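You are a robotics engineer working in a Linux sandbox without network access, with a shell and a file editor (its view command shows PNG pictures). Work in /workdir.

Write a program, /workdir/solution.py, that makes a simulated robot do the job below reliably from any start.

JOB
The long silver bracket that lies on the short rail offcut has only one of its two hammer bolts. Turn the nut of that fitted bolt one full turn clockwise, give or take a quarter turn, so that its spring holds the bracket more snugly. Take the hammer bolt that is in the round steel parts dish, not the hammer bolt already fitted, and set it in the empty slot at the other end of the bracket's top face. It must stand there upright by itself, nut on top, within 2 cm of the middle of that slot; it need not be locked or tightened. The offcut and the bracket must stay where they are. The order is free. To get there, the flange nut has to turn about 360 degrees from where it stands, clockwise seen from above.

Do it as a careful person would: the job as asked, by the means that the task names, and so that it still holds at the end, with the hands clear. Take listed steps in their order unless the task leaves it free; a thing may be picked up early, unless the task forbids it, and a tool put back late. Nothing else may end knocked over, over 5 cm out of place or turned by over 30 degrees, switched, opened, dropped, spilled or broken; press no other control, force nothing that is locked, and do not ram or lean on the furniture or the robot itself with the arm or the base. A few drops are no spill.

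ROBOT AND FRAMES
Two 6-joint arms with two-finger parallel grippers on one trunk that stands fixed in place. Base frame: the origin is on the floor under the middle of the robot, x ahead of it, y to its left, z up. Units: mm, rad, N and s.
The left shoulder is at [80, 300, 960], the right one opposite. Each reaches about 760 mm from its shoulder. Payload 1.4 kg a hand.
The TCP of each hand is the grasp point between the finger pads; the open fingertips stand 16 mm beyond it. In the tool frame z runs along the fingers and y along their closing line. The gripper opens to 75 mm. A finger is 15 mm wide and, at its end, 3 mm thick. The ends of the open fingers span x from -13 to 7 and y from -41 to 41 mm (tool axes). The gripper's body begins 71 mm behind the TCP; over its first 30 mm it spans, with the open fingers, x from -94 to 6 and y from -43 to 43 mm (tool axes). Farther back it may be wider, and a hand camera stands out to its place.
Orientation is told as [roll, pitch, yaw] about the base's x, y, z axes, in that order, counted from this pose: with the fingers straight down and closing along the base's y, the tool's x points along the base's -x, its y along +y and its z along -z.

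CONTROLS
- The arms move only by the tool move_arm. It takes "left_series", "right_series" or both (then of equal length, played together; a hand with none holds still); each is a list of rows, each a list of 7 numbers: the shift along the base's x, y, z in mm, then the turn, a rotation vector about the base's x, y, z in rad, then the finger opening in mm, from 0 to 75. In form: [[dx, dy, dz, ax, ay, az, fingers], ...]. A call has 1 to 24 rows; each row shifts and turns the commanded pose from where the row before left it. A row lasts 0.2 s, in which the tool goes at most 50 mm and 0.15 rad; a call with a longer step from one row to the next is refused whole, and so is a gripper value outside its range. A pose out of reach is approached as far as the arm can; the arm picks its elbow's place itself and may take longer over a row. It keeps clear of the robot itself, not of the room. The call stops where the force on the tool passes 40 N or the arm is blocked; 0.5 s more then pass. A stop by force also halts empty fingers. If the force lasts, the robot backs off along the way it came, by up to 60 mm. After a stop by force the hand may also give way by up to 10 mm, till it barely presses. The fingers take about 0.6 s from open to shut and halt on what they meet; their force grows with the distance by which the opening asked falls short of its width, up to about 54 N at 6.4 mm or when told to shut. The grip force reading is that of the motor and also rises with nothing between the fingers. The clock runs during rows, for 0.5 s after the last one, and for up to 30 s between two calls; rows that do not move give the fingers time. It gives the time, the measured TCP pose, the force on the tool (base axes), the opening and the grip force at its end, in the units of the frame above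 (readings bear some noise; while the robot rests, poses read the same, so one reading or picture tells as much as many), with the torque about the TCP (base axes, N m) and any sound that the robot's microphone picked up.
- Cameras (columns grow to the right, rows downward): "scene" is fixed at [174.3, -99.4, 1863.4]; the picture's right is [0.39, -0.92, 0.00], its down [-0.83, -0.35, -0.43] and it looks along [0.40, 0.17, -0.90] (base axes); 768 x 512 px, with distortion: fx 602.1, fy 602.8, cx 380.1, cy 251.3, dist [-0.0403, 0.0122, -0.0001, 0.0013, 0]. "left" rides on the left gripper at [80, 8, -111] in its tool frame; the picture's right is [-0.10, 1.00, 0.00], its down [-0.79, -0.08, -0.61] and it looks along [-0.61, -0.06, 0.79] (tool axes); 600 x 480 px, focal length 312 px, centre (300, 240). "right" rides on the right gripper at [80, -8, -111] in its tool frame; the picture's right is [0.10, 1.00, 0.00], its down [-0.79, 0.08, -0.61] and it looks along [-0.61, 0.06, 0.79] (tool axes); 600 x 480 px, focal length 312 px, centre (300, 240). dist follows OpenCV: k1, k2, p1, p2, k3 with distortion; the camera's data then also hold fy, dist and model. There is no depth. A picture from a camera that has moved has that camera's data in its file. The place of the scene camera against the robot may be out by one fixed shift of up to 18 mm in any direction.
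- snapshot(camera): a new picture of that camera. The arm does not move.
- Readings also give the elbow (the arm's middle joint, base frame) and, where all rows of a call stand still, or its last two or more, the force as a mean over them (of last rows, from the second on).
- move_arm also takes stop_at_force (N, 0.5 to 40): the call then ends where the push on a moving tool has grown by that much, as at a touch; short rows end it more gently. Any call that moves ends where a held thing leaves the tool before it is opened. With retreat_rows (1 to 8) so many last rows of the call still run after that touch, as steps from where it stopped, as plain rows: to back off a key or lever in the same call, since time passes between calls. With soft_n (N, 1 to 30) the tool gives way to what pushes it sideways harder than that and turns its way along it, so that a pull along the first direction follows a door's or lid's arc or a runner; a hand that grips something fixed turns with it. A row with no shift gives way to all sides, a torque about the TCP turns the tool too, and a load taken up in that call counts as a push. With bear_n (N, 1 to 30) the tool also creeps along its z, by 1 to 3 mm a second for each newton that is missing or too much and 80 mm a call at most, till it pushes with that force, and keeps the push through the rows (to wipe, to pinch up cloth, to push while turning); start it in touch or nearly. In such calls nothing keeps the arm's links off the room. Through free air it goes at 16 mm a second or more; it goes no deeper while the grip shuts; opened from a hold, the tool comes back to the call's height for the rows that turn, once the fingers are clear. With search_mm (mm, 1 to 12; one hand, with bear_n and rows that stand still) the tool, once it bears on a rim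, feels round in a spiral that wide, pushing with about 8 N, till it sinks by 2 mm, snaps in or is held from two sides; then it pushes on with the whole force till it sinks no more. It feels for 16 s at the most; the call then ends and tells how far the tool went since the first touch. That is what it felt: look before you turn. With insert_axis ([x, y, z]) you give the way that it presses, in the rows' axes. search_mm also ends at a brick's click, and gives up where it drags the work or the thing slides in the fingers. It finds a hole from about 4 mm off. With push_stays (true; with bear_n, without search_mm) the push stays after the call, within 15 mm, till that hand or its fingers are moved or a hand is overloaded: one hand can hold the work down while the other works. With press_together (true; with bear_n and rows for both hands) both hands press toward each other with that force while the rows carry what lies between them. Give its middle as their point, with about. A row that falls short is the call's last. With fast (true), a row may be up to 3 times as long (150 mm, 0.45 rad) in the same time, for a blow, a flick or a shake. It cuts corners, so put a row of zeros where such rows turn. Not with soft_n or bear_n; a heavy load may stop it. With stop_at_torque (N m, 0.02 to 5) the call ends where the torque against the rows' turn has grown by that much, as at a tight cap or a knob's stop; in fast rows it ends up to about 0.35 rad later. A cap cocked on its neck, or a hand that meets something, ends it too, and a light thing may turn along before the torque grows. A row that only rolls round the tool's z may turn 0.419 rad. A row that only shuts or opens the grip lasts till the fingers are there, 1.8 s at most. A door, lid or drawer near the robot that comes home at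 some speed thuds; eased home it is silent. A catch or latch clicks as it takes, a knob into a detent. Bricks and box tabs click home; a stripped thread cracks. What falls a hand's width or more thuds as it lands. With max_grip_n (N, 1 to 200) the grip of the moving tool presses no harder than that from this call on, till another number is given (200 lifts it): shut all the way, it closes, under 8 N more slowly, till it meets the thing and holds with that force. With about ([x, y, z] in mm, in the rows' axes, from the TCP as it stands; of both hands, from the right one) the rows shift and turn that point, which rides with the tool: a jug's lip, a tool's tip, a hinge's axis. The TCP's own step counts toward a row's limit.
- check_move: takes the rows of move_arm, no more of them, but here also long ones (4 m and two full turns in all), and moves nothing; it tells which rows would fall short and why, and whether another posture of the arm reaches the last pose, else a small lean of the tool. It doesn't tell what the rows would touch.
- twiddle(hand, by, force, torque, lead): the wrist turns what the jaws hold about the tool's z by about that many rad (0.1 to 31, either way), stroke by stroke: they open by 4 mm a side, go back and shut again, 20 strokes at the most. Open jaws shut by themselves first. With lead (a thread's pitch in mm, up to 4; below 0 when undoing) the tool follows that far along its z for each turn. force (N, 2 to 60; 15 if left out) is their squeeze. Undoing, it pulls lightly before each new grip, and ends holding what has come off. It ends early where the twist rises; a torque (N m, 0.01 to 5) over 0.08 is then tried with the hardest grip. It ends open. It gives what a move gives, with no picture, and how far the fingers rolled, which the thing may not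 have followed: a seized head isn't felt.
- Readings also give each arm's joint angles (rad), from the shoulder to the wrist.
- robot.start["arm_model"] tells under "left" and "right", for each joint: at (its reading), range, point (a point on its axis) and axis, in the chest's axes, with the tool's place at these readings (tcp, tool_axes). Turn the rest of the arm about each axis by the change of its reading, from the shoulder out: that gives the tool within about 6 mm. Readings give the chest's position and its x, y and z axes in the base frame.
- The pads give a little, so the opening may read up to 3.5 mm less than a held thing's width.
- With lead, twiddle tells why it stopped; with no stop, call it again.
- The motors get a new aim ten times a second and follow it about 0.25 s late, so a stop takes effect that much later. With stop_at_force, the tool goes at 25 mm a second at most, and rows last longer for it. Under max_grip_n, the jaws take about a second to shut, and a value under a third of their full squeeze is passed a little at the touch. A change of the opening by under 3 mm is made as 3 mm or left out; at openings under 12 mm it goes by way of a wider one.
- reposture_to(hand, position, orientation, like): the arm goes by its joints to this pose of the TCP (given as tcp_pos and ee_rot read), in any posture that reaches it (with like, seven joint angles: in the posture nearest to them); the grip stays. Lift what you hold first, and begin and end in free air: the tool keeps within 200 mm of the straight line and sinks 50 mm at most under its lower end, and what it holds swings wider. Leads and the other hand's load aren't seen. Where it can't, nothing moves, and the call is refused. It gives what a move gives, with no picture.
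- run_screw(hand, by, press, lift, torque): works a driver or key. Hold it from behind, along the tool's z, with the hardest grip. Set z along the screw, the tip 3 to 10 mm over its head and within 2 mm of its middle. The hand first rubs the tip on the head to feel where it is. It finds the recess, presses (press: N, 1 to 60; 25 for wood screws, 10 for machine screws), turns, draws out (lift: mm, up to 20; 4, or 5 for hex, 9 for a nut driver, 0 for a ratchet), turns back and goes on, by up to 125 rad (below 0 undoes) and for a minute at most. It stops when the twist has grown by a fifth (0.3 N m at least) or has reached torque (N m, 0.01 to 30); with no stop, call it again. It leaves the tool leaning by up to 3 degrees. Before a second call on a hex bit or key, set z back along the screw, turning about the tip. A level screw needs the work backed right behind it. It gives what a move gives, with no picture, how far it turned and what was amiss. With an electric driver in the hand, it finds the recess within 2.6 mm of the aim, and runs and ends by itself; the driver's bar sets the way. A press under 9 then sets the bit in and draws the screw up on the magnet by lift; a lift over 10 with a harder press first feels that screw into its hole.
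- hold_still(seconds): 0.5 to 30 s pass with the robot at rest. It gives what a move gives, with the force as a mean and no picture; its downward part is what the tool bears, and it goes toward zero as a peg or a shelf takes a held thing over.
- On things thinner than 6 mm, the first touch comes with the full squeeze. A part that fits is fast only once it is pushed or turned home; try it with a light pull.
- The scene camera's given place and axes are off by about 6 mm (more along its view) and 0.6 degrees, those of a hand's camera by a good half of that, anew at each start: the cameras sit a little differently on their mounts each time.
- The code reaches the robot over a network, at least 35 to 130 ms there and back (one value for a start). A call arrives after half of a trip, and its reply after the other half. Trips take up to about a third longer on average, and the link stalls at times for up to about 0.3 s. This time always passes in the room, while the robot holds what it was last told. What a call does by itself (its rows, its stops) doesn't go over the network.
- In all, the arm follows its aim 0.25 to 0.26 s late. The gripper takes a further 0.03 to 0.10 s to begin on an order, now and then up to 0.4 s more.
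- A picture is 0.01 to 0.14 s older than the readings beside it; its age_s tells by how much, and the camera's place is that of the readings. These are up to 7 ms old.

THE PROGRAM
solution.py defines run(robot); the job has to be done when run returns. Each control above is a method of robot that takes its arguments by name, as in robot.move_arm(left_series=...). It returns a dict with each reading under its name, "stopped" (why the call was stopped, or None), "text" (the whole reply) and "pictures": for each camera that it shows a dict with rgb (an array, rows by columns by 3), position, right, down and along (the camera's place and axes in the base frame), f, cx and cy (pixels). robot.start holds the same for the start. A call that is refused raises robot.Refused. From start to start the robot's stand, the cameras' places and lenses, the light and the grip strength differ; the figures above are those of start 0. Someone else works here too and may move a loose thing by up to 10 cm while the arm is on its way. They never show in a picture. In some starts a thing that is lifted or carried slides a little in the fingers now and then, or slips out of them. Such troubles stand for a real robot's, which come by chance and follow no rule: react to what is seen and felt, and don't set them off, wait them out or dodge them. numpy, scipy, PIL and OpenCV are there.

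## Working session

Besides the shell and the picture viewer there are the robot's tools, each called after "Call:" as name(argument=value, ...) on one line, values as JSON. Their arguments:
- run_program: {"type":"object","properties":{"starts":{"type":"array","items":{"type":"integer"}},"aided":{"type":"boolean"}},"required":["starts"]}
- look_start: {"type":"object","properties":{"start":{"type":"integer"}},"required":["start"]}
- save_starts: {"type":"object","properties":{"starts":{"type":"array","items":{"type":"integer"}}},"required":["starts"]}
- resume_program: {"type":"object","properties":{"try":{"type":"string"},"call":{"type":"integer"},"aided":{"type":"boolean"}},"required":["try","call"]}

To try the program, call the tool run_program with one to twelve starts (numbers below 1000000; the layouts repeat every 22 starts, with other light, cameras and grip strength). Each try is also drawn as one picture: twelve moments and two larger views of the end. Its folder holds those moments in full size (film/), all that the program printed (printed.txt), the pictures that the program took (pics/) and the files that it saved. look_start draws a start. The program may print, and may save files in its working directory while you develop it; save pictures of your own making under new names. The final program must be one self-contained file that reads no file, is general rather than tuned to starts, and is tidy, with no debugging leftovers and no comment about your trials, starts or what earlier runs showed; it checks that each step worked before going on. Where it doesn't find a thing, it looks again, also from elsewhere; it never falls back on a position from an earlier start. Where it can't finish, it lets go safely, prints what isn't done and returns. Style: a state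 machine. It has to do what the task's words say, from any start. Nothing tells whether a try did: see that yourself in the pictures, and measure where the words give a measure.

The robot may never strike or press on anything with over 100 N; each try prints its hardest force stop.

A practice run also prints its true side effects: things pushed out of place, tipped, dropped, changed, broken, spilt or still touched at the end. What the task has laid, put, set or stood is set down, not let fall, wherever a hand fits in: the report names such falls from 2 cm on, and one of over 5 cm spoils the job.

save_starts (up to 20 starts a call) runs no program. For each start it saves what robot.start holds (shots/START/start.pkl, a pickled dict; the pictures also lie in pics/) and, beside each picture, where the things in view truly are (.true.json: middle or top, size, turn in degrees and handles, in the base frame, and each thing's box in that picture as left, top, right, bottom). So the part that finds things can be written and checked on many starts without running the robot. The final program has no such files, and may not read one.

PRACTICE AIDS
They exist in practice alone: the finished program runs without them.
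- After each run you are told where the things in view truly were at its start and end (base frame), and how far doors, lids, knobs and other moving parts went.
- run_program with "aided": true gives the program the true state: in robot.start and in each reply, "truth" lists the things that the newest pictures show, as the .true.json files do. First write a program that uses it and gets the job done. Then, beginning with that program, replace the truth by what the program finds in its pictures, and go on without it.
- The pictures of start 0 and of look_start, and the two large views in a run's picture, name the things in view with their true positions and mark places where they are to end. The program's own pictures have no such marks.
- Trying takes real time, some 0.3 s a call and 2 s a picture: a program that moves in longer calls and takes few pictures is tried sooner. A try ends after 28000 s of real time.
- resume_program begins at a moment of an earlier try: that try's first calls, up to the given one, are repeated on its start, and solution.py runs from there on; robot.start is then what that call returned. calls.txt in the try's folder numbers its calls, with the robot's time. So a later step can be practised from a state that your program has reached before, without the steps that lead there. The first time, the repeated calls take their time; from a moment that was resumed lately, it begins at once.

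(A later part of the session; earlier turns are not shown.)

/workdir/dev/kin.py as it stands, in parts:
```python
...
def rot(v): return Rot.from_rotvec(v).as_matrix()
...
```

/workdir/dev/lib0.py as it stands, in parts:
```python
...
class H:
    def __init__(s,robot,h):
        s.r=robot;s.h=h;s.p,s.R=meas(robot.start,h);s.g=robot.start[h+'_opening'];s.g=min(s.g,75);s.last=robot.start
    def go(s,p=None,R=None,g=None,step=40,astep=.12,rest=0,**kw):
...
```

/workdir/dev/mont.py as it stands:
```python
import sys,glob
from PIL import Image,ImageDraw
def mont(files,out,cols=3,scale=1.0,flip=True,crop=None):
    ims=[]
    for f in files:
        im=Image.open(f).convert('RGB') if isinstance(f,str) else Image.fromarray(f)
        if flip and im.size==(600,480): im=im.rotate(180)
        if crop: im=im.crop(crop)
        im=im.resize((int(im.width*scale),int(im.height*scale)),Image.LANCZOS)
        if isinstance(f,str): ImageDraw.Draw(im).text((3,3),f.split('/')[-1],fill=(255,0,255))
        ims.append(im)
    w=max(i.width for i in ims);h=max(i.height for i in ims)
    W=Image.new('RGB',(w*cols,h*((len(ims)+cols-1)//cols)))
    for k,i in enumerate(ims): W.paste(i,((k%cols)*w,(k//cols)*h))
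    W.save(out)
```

View /workdir/v/a.png

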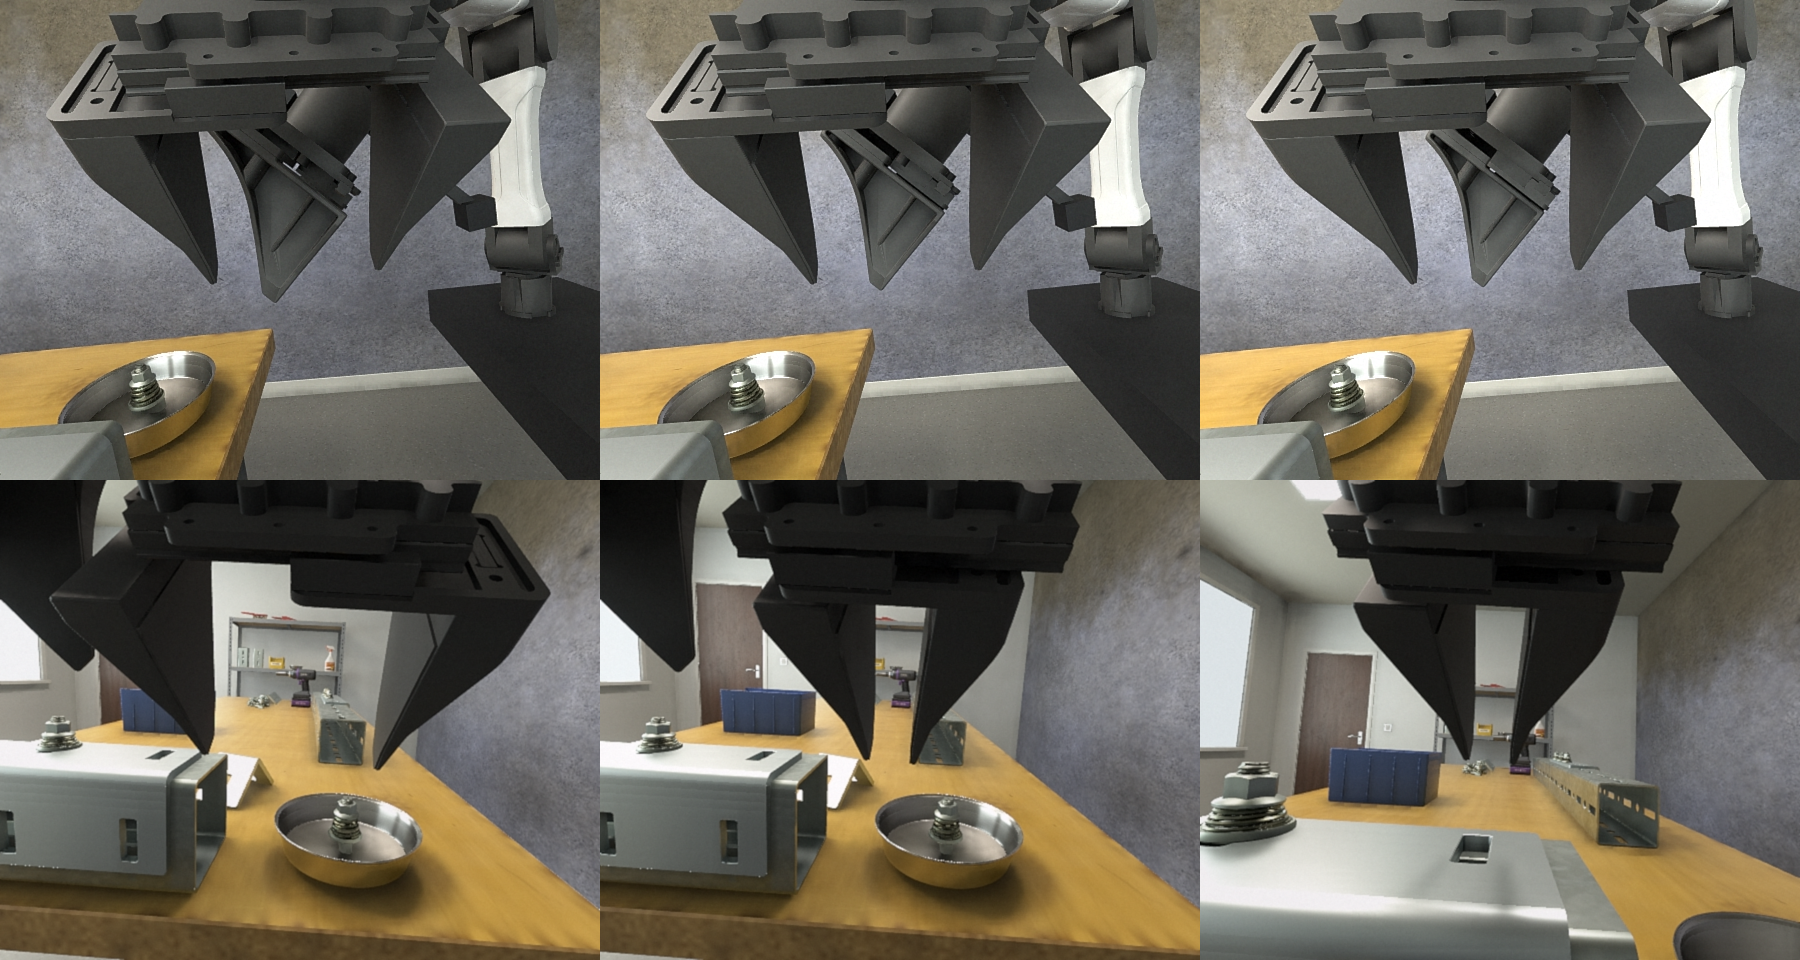

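```bash
cd /workdir; cat > dev/ba1.py <<'E'
import sys;sys.path.insert(0,'dev')
import numpy as np,pickle,cv2
from kin import rot,Rot,least_squares
from mont import mont
from scipy.ndimage import map_coordinates
L=pickle.load(open('runs/005_start2/log.pkl','rb'))
cams=pickle.load(open('v/cams0.pkl','rb'))
O=np.array([535,162,0.])
def cam(p): return np.array(p['position'],float),np.array([p['right'],p['down'],p['along']]).T
def proj(c,R,X):
    q=(np.atleast_2d(X)-c)@R;return q[:,:2]/q[:,2:]*312.5+[299.5,239.5]
P=dict(stud=(0,0,988),slot=(-3,-100,958),bc=(26,-130,958),rc=(48,-150,949))
c,R=cam(L[3]['pic']);o=dict(stud=(73,325),slot=(301,352),bc=(363,312))
X=np.array([P[k] for k in o])+O;uv=np.array([599,479])-np.array(list(o.values()))
x=least_squares(lambda x:np.r_[(proj(c+x[:3],rot(x[3:])@R,X)-uv).ravel(),x[:3]/5,x[3:]/.05],np.zeros(6)).x
cams[3]=(c+x[:3],rot(x[3:])@R)
D=dict(sx0=-22,sx1=15,sy0=-107,sy1=-93,rs0=79,rs1=121,rsw=7,hr=7,rr=6,br=14,fz0=882,fz1=918,fw=7,
       wr=17,wz0=958,wz1=962,fr=13,fz=971,hz=982,af=9,sr=6,ph=.3,ox=0,oy=0)
def seg(a,b,n):
    a,b=np.array(a,float),np.array(b,float);t=np.linspace(0,1,n)[:,None]
    return a+(b-a)*t,np.tile((b-a)/np.linalg.norm(b-a),(n,1))
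def arc(c,r,a0,a1,n,u=(1,0,0),v=(0,1,0)):
    a=np.linspace(a0,a1,n)[:,None];u,v=np.array(u),np.array(v)
    return np.array(c)+r*(np.cos(a)*u+np.sin(a)*v),-np.sin(a)*u+np.cos(a)*v
def model(d,c):
    g=type('D',(),d);E={}
    E['s0']=seg((-17,g.sy0,958),(11,g.sy0,958),14);E['s1']=seg((-17,g.sy1,958),(11,g.sy1,958),14)
    E['s2']=seg((g.sx0,-104,958),(g.sx0,-96,958),8);E['s3']=seg((g.sx1,-104,958),(g.sx1,-96,958),8)
    E['s4']=seg((g.sx0,-4,958),(g.sx0,4,958),8)
    E['r0']=seg((g.rsw,83,950),(g.rsw,117,950),12);E['r1']=seg((-g.rsw,83,950),(-g.rsw,117,950),12)
    E['r2']=seg((-4,g.rs0,950),(4,g.rs0,950),5);E['r3']=seg((-4,g.rs1,950),(4,g.rs1,950),5)
    E['h']=arc((0,50,950),g.hr,0,6.1,20)
    v=np.array([c[0]-44,c[2]-944]);a=np.arctan2(v[1],v[0])-np.arccos(6/np.linalg.norm(v))
    xs,zs=50-g.rr+g.rr*np.cos(a),950-g.rr+g.rr*np.sin(a)
    E['far0']=seg((xs,40,zs),(xs,145,zs),20)
    if (c[2]-958)/(26-c[0])>.45: E['far1']=seg((xs,-145,zs),(xs,-30,zs),20)
    E['bf']=seg((26,-126,958),(26,-30,958),20)
    for y in(150,-150): E['re%d'%y]=seg((-40 if y>0 else 0,y,950),(40,y,950),14)
    E['ref']=seg((-50,150,860),(-50,150,940),12)
    for y in(30,-130):
        E['be%d'%y]=seg((-42,y,958),(22 if y<0 else -10,y,958),14);E['bv%d'%y]=seg((-58,y,878),(-58,y,940),12)
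        E['ba%d'%y]=arc((-58+g.br,y,958-g.br),g.br,.1,1.5,6,(-1,0,0),(0,0,1))
    E['bb']=seg((-58,-126,874),(-58,26,874),20)
    for y in(0,-100):
        for s in(-1,1): E['f%d%d'%(y,s)]=seg((-58,y+s*g.fw,887),(-58,y+s*g.fw,913),8)
        E['fa%d'%y]=seg((-58,y-4,g.fz0),(-58,y+4,g.fz0),4);E['fb%d'%y]=seg((-58,y-4,g.fz1),(-58,y+4,g.fz1),4)
    a=np.arctan2(c[1],c[0]);C=lambda z:(g.ox,g.oy,z)
    E['w0']=arc(C(g.wz0),g.wr,a-1.45,a+1.45,24)
    for s in(-1,1):
        E['w1%d'%s]=arc(C(g.wz1),g.wr,a+s*1.45,a+s*1.9,5)
        E['fl%d'%s]=arc(C(g.fz),g.fr,a+s*1.3,a+s*1.75,5)
        p=np.array(C(0))+g.sr*np.array([np.cos(a+s*1.53),np.sin(a+s*1.53),0]);E['st%d'%s]=seg(p+[0,0,984],p+[0,0,987],4)
    E['flf']=arc(C(g.fz),g.fr,a-1.2,a+1.2,12)
    E['top']=arc(C(988),g.sr-.7,a+2,a+4.28,8)
    k=np.round((a-.3)/(np.pi/3)-.5)
    for j in(-1,0,1,2):
        b=g.ph+(k+j)*np.pi/3;p=np.array(C(0))+g.af/.866*np.array([np.cos(b),np.sin(b),0]);E['hx%d'%j]=seg(p+[0,0,975],p+[0,0,981],6)
    return np.vstack([e[0] for e in E.values()]),np.vstack([e[1] for e in E.values()]),np.concatenate([[k]*len(e[0]) for k,e in E.items()])
ids=[0,1,3,4,5,8,15,16];names=list(D)
G={}
for i in ids:
    im=cv2.GaussianBlur(L[i]['pic']['rgb'].astype(np.float32),(0,0),.7)
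    G[i]=(cv2.Sobel(im,-1,1,0)/8,cv2.Sobel(im,-1,0,1)/8)
def geom(x,k):
    d=dict(zip(names,x[:len(names)]));p=x[len(names)+6*k:][:6];c,R=cams[ids[k]]
    c=c+p[:3]-O;R=rot(p[3:])@R
    X,T,nm=model(d,cams[ids[k]][0]-O);u=proj(c,R,X);t=proj(c,R,X+.1*T)-u;t/=np.linalg.norm(t,axis=1)[:,None]
    return u,np.c_[-t[:,1],t[:,0]],nm
x0=np.r_[list(D.values()),np.zeros(6*len(ids))];x=x0.copy()
for w in (6,4,3,2,2,1.5,1.5):
    M=[]
    for k,i in enumerate(ids):
        u,n,nm=geom(x,k);s=np.arange(-2*w,2*w+.01,.25);q=(u[:,None]+s[None,:,None]*n[:,None]).astype(np.float32)
        g=np.linalg.norm(sum(cv2.remap(G[i][j],q[...,0],q[...,1],cv2.INTER_CUBIC)*n[:,j,None,None] for j in(0,1)),axis=2)
        pk=np.zeros_like(g);pk[:,1:-1]=(g[:,1:-1]>g[:,2:])&(g[:,1:-1]>=g[:,:-2])
        sc=pk*g/(g+20)*np.exp(-.5*(s/w)**2);b=sc.argmax(1)
        M.append((u+s[b,None]*n,n,sc.max(1)))
    def f(x): return np.concatenate([((geom(x,k)[0]-m[0])*m[1]).sum(1)*m[2] for k,m in enumerate(M)]+[(x-x0)[:len(names)]*.03])
    x=least_squares(f,x,loss='soft_l1',f_scale=.3,max_nfev=8,x_scale='jac').x
print({k:round(float(v),2) for k,v in zip(names,x)})
ims=[];out={}
for k,i in enumerate(ids):
    u,n,nm=geom(x,k);p=x[len(names)+6*k:][:6];c,R=cams[i];c=c+p[:3];R=rot(p[3:])@R;out[i]=(c,R)
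    c0,R0=cam(L[i]['pic']);tcp=np.array(L[i]['read'][L[i]['cam']+'_tcp_pos'])
    print(i,np.degrees(Rot.from_matrix(R@R0.T).as_rotvec()).round(1),(c+R@R0.T@(tcp-c0)-tcp).round(1))
    im=cv2.resize(L[i]['pic']['rgb'],None,fx=3,fy=3,interpolation=cv2.INTER_CUBIC)
    for a in u: cv2.circle(im,tuple(np.round((a+.5)*3-.5).astype(int).tolist()),1,(255,0,0),-1)
    ims.append(im[::-1,::-1][720:].copy())
pickle.dump(out,open('v/cams1.pkl','wb'))
mont([ims[0][:,:1500],ims[4][:,150:1650]],'v/a.png',1)
E
python3 dev/ba1.py
```

```text
{'sx0': -20.13, 'sx1': 15.82, 'sy0': -106.57, 'sy1': -93.04, 'rs0': 77.54, 'rs1': 121.94, 'rsw': 7.16, 'hr': 6.66, 'rr': 8.85, 'br': 8.92, 'fz0': 883.65, 'fz1': 920.58, 'fw': 7.0, 'wr': 17.94, 'wz0': 958.62, 'wz1': 960.21, 'fr': 12.99, 'fz': 971.33, 'hz': 982.0, 'af': 8.88, 'sr': 5.54, 'ph': 0.55, 'ox': 0.42, 'oy': -0.16}
0 [ 1.4 -1.2 -3.7] [-2.8 -0.4  0.8]
1 [ 1.7 -1.  -3.6] [-2.8 -1.   0.6]
3 [ 2.4  0.1 -3.6] [-3.5 -2.4 -1.2]
4 [ 1.7 -0.4 -3.8] [-3.  -1.7 -0.2]
5 [ 1.7 -0.4 -3.9] [-3.3 -2.5  1.1]
8 [ 1.9 -1.3 -3.5] [-1.7  0.7 -0.3]
15 [ 0.5  2.1 -2. ] [ 5.2 -3.8 -3.2]
16 [ 0.6  2.2 -2. ] [ 5.5 -3.2 -2.7]
```

View /workdir/v/a.png

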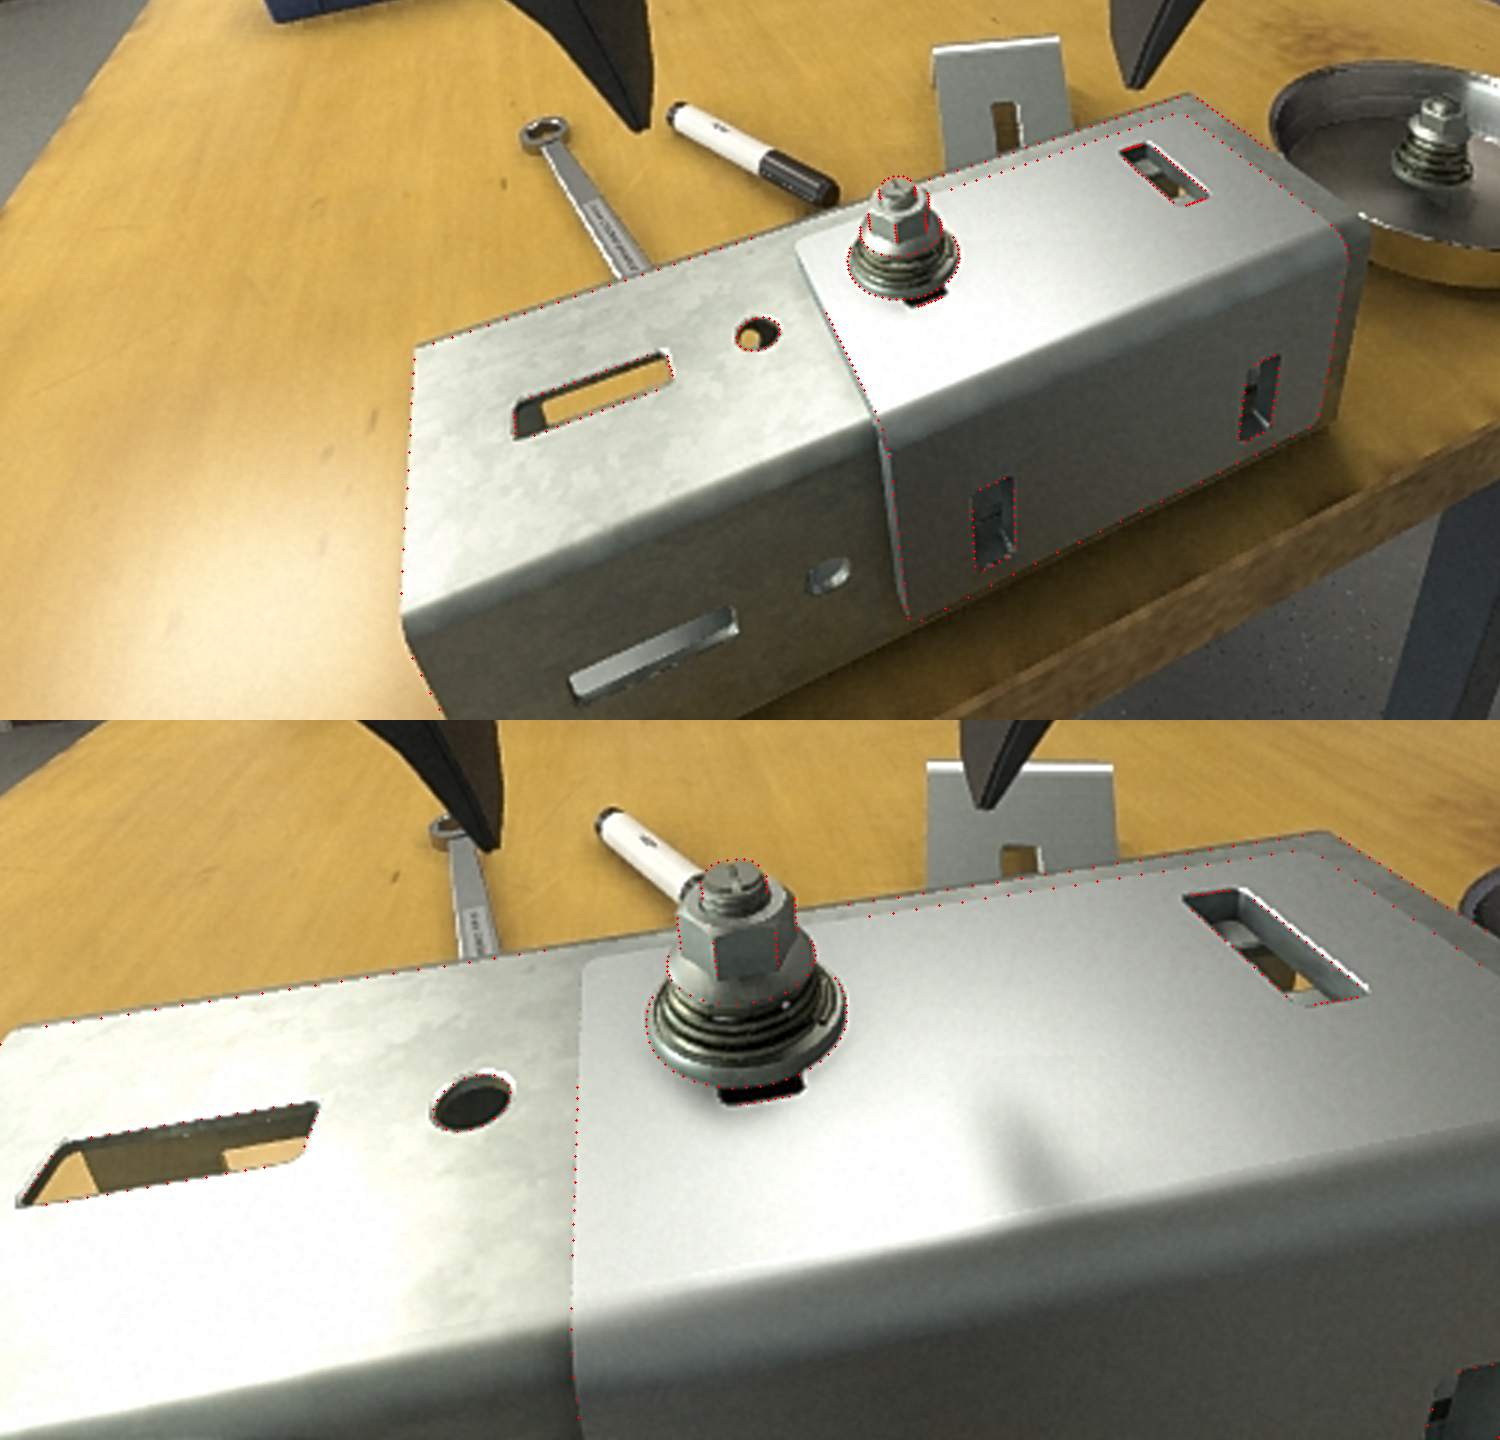

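```bash
cd /workdir; cat > dev/f0.py <<'E'
import sys;sys.path.insert(0,'dev')
import numpy as np,pickle,cv2
from kin import *
from mont import mont
def toolcam(pic,rd,h):
    P=np.array(rd[h+'_tcp_pos']);Q=Rot.from_euler('xyz',rd[h+'_ee_rot']).as_matrix()@R0
    return Q.T@(pic['position']-P),Q.T@np.array([pic['right'],pic['down'],pic['along']]).T
if __name__=='__main__':
  for s in (0,1,2,3):
    d=pickle.load(open(f'shots/{s}/start.pkl','rb'))
    for h in('left','right'):
        c,R=toolcam(d['pictures'][h],d,h);print(s,h,c.round(1),R.T.round(3).tolist())
  L=pickle.load(open('runs/005_start2/log.pkl','rb'));L2=pickle.load(open('runs/006_start2/log.pkl','rb'))
  ims=[]
  for e in (L[0],L[8],L[15],L2[3]):
    im=e['pic']['rgb'][::-1,::-1][170:300,170:430];im=(255*(im/255.)**.6).astype(np.uint8)
    ims.append(cv2.resize(im,None,fx=3.2,fy=3.2,interpolation=cv2.INTER_CUBIC))
  mont(ims,'v/a.png',2)
E
python3 dev/f0.py
```

```text
0 left [  80.3    7.6 -111.7] [[-0.097, 0.995, -0.0], [-0.788, -0.077, -0.611], [-0.608, -0.059, 0.792]]
0 right [  80.7   -8.1 -109.8] [[0.097, 0.995, 0.001], [-0.787, 0.078, -0.611], [-0.609, 0.059, 0.791]]
1 left [  80.3    8.1 -111.4] [[-0.097, 0.995, -0.0], [-0.787, -0.077, -0.612], [-0.609, -0.059, 0.791]]
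1 right [  79.9   -7.5 -110.1] [[0.097, 0.995, -0.002], [-0.787, 0.076, -0.612], [-0.609, 0.061, 0.791]]
2 left [  80.1    7.6 -111.4] [[-0.098, 0.995, -0.002], [-0.787, -0.079, -0.611], [-0.609, -0.058, 0.791]]
2 right [  80.4   -8.3 -110.1] [[0.098, 0.995, -0.001], [-0.787, 0.077, -0.612], [-0.609, 0.061, 0.79]]
3 left [  80.5    7.8 -111.5] [[-0.098, 0.995, -0.001], [-0.787, -0.078, -0.612], [-0.609, -0.059, 0.791]]
3 right [  80.1   -7.4 -109.8] [[0.099, 0.995, -0.001], [-0.787, 0.078, -0.612], [-0.609, 0.061, 0.791]]
```

View /workdir/v/a.png

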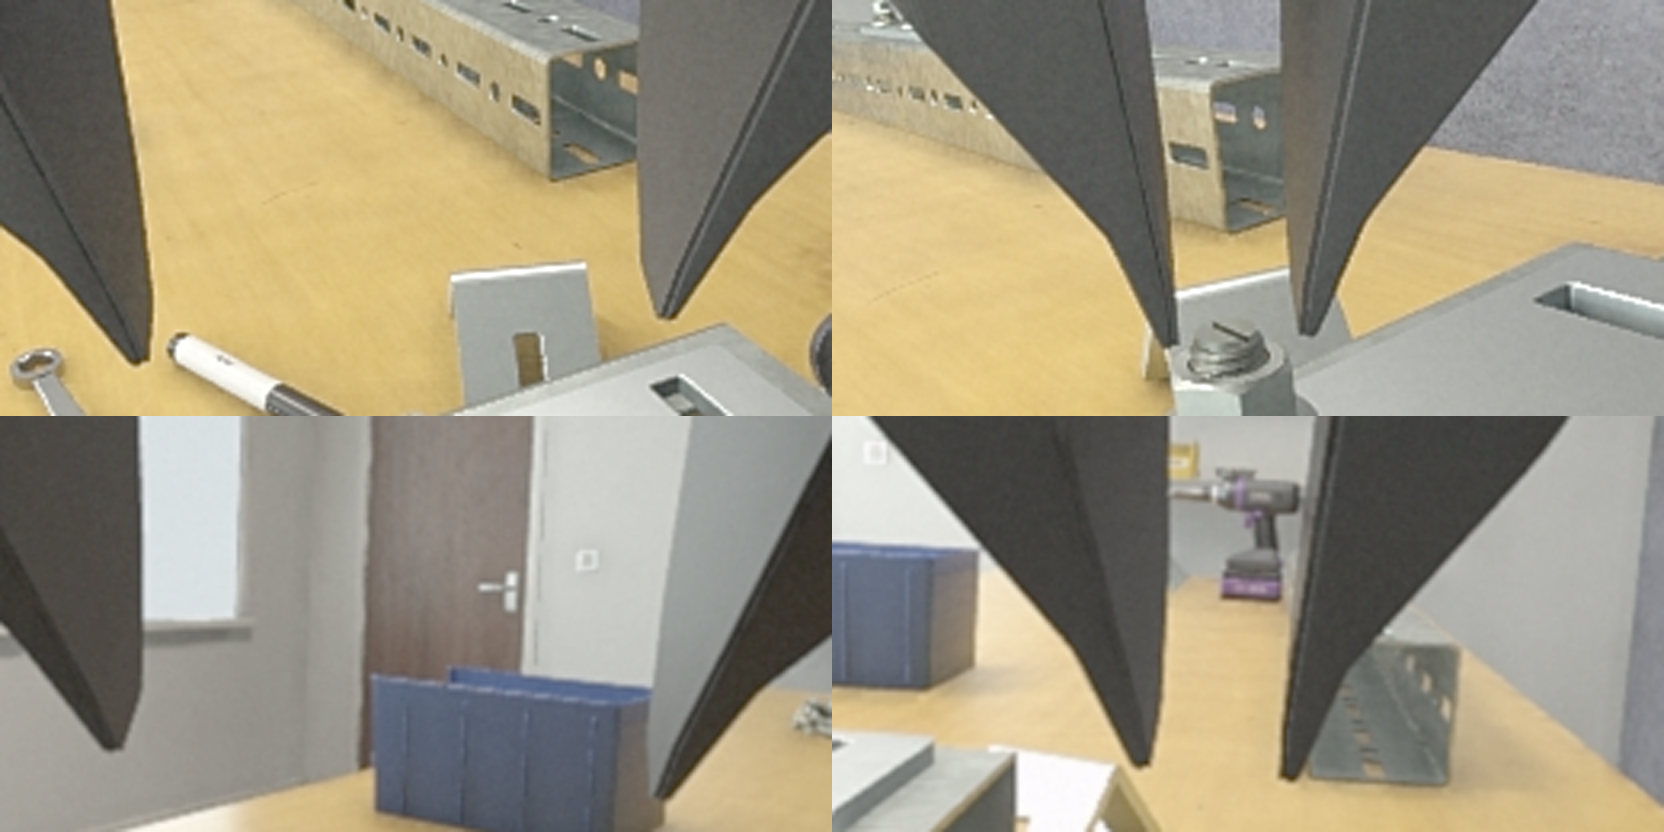

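```bash
cd /workdir; cat > dev/f1.py <<'E'
import sys;sys.path.insert(0,'dev')
import numpy as np,pickle,cv2
from kin import *
from mont import mont
from f0 import toolcam
from scipy.sparse import lil_matrix
V=[]
for s in range(40):
    d=pickle.load(open(f'shots/{s}/start.pkl','rb'))
    for h in('left','right'):
        if h=='left' and d['left_tcp_pos'][0]>390 and 0: continue
        V.append(dict(key=(s,h),pic=d['pictures'][h],g=d[h+'_opening'],cam=toolcam(d['pictures'][h],d,h)))
nom={h:(np.mean([v['cam'][0] for v in V if v['key'][1]==h],0),Rot.from_matrix([v['cam'][1] for v in V if v['key'][1]==h]).mean().as_matrix()) for h in('left','right')}
print(nom)
for f in ('005','006'):
  for e in pickle.load(open(f'runs/{f}_start2/log.pkl','rb'))[:12]:
    h=e['cam'];g=e['read'][h+'_opening']
    if g>10 and (g<70 or f=='005'): V.append(dict(key=(2,h),pic=e['pic'],g=g))
keys=sorted({v['key'] for v in V})
def proj(c,R,X):
    q=(np.atleast_2d(X)-c)@R;return q[:,:2]/q[:,2:]*312.5+[299.5,239.5]
D=dict(xa0=-28,xa1=-3,za1=14,x2=6,z2=15,t0=2.5,x4=6,t1=6,z4=-5,x5=6,t2=20,yi=0);names=list(D)
def model(d,g):
    o=type('D',(),d);X=[];T=[];I=[]
    for s in(-1,1):
        A=np.array([(o.xa0,0,-20),(o.xa1,0,o.za1),(o.x2,0,o.z2),(o.x2,o.t0,o.z2),(o.x4,o.t1,o.z4),(o.x5,o.t2,-35)],float)
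        A[:,1]=s*(A[:,1]+g/2+o.yi)
        for k,n in enumerate((16,5,3,12,12)):
            t=np.linspace(.1,.9,n)[:,None] if k not in(1,2) else np.linspace(.3,.7,n)[:,None]
            X.append(A[k]+(A[k+1]-A[k])*t);T.append(np.tile(s*(A[k+1]-A[k]),(n,1)))
    return np.vstack(X),np.vstack(T)
for v in V:
    im=np.log(cv2.GaussianBlur(v['pic']['rgb'].astype(np.float32).mean(2),(0,0),.7)+25)
    im=cv2.GaussianBlur(v['pic']['rgb'].astype(np.float32).mean(2),(0,0),.7)
    v['G']=(cv2.Sobel(im,-1,1,0)/8,cv2.Sobel(im,-1,0,1)/8)
N=len(names)
def geom(x,v):
    p=x[N+6*keys.index(v['key']):][:6];c,R=nom[v['key'][1]];c=c+p[:3];R=rot(p[3:])@R
    X,T=model(dict(zip(names,x[:N])),v['g']);u=proj(c,R,X);t=proj(c,R,X+.001*T)-u;t/=np.linalg.norm(t,axis=1)[:,None]
    return u,np.c_[-t[:,1],t[:,0]]
x0=np.r_[list(D.values()),np.zeros(6*len(keys))];x=x0.copy()
u,n=geom(x,V[0]);print(u[5],n[5],u[40],n[40]);SG=np.sign(n[5,0]*(300-u[5,0]))
for it,w in enumerate((9,7,5,3,2,1.5,1.5)):
    M=[]
    for v in V:
        u,n=geom(x,v);s=np.arange(-2*w,2*w+.01,.25);q=(u[:,None]+s[None,:,None]*n[:,None]).astype(np.float32)
        g=np.maximum(SG*sum(cv2.remap(v['G'][j],q[...,0],q[...,1],cv2.INTER_CUBIC)*n[:,j,None] for j in(0,1)),0)
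        pk=np.zeros_like(g);pk[:,1:-1]=(g[:,1:-1]>g[:,2:])&(g[:,1:-1]>=g[:,:-2])
        sc=pk*g/(g+10)*np.exp(-.5*(s/w)**2);b=sc.argmax(1)
        M.append((u+s[b,None]*n,n,sc.max(1)))
    pr=np.r_[np.full(N,.03),np.tile([.3,.3,.3,250,250,250],len(keys))]
    def f(x): return np.concatenate([((geom(x,v)[0]-m[0])*m[1]).sum(1)*m[2] for v,m in zip(V,M)]+[(x-x0)*pr])
    npt=len(M[0][0]);S=lil_matrix((npt*len(V)+len(x),len(x)));S[:npt*len(V),:N]=1
    for k,v in enumerate(V): j=N+6*keys.index(v['key']);S[k*npt:(k+1)*npt,j:j+6]=1
    for j in range(len(x)): S[npt*len(V)+j,j]=1
    from scipy.optimize._numdiff import approx_derivative,group_columns
    gr=group_columns(S.tocsc())
    for _ in range(3):
        r=f(x);J=approx_derivative(f,x,method='2-point',sparsity=(S.tocsc(),gr)).toarray();W=1/(1+(r/(.25*w))**2);W[-len(x):]=1
        x=x-np.linalg.solve(J.T@(J*W[:,None]),J.T@(W*r))
    print(w,np.median(np.abs(r)).round(3),{k:round(float(v),2) for k,v in zip(names,x)})
p=x[N:].reshape(-1,6)
for h in('left','right'):
    q=p[[k[1]==h for k in keys]];print(h,q.mean(0).round(3),q.std(0).round(3))
print(p[keys.index((2,'left'))],p[keys.index((2,'right'))])
ims=[]
for v in (V[0],V[3],V[88],V[-2]):
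    u,n=geom(x,v);im=cv2.resize(v['pic']['rgb'],None,fx=3,fy=3,interpolation=cv2.INTER_CUBIC)
    for a in u: cv2.circle(im,tuple(np.round((a+.5)*3-.5).astype(int).tolist()),1,(255,0,0),-1)
    ims.append(im[::-1,::-1][500:900,450:1350].copy())
mont(ims,'v/a.png',2)
E
python3 dev/f1.py
```

```text
{'left': (array([  80.43171044,    7.87739576, -111.46006787]), array([[-9.75330352e-02, -7.86868480e-01, -6.09364672e-01],
       [ 9.95232113e-01, -7.74765957e-02, -5.92487870e-02],
       [-5.90497330e-04, -6.12238004e-01,  7.90673307e-01]])), 'right': (array([  80.35234748,   -7.82995009, -109.96963804]), array([[ 9.75484328e-02, -7.86972810e-01, -6.09227461e-01],
       [ 9.95230724e-01,  7.69322900e-02,  5.99769040e-02],
       [-3.30929006e-04, -6.12172540e-01,  7.90724144e-01]]))}
[222.98209924 278.19952309] [-0.99995588 -0.00939337] [174.5677063  252.08133355] [0.66199216 0.74951076]
9 0.257 {'xa0': -36.23, 'xa1': -8.66, 'za1': 17.0, 'x2': 4.17, 'z2': 17.77, 't0': 2.98, 'x4': 5.12, 't1': 6.83, 'z4': -7.58, 'x5': 6.22, 't2': 16.31, 'yi': 0.99}
7 0.131 {'xa0': -33.83, 'xa1': -7.59, 'za1': 17.87, 'x2': 5.41, 'z2': 16.53, 't0': 2.54, 'x4': 6.44, 't1': 6.77, 'z4': -11.85, 'x5': 6.56, 't2': 16.36, 'yi': 0.6}
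5 0.134 {'xa0': -33.58, 'xa1': -7.17, 'za1': 17.45, 'x2': 5.63, 'z2': 16.19, 't0': 2.5, 'x4': 6.44, 't1': 6.84, 'z4': -11.84, 'x5': 6.62, 't2': 16.35, 'yi': 0.49}
3 0.14 {'xa0': -33.39, 'xa1': -7.06, 'za1': 17.24, 'x2': 5.67, 'z2': 16.12, 't0': 2.54, 'x4': 6.5, 't1': 6.85, 'z4': -11.92, 'x5': 6.63, 't2': 16.37, 'yi': 0.44}
2 0.139 {'xa0': -33.24, 'xa1': -6.96, 'za1': 17.06, 'x2': 5.74, 'z2': 16.0, 't0': 2.55, 'x4': 6.49, 't1': 6.91, 'z4': -11.94, 'x5': 6.61, 't2': 16.45, 'yi': 0.4}
1.5 0.137 {'xa0': -33.18, 'xa1': -6.94, 'za1': 16.96, 'x2': 5.76, 'z2': 15.96, 't0': 2.55, 'x4': 6.47, 't1': 6.94, 'z4': -11.9, 'x5': 6.57, 't2': 16.5, 'yi': 0.38}
1.5 0.138 {'xa0': -33.17, 'xa1': -6.93, 'za1': 16.92, 'x2': 5.77, 'z2': 15.94, 't0': 2.56, 'x4': 6.47, 't1': 6.95, 'z4': -11.91, 'x5': 6.61, 't2': 16.48, 'yi': 0.37}
left [ 0.409 -0.167  0.638  0.001  0.    -0.   ] [2.723e+00 2.192e+00 3.006e+00 1.000e-03 1.000e-03 1.000e-03]
right [-0.407 -0.29  -0.637  0.001 -0.    -0.   ] [2.815e+00 2.017e+00 2.963e+00 1.000e-03 1.000e-03 1.000e-03]
[ 2.14757050e+00 -1.38935088e+00 -4.56754640e-01  2.01429005e-03
 -1.03328331e-03  1.01015462e-03] [-4.17554474e+00 -3.68317452e+00  1.67672610e+00  2.02345194e-03
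  4.19492284e-03 -3.08779720e-04]
```

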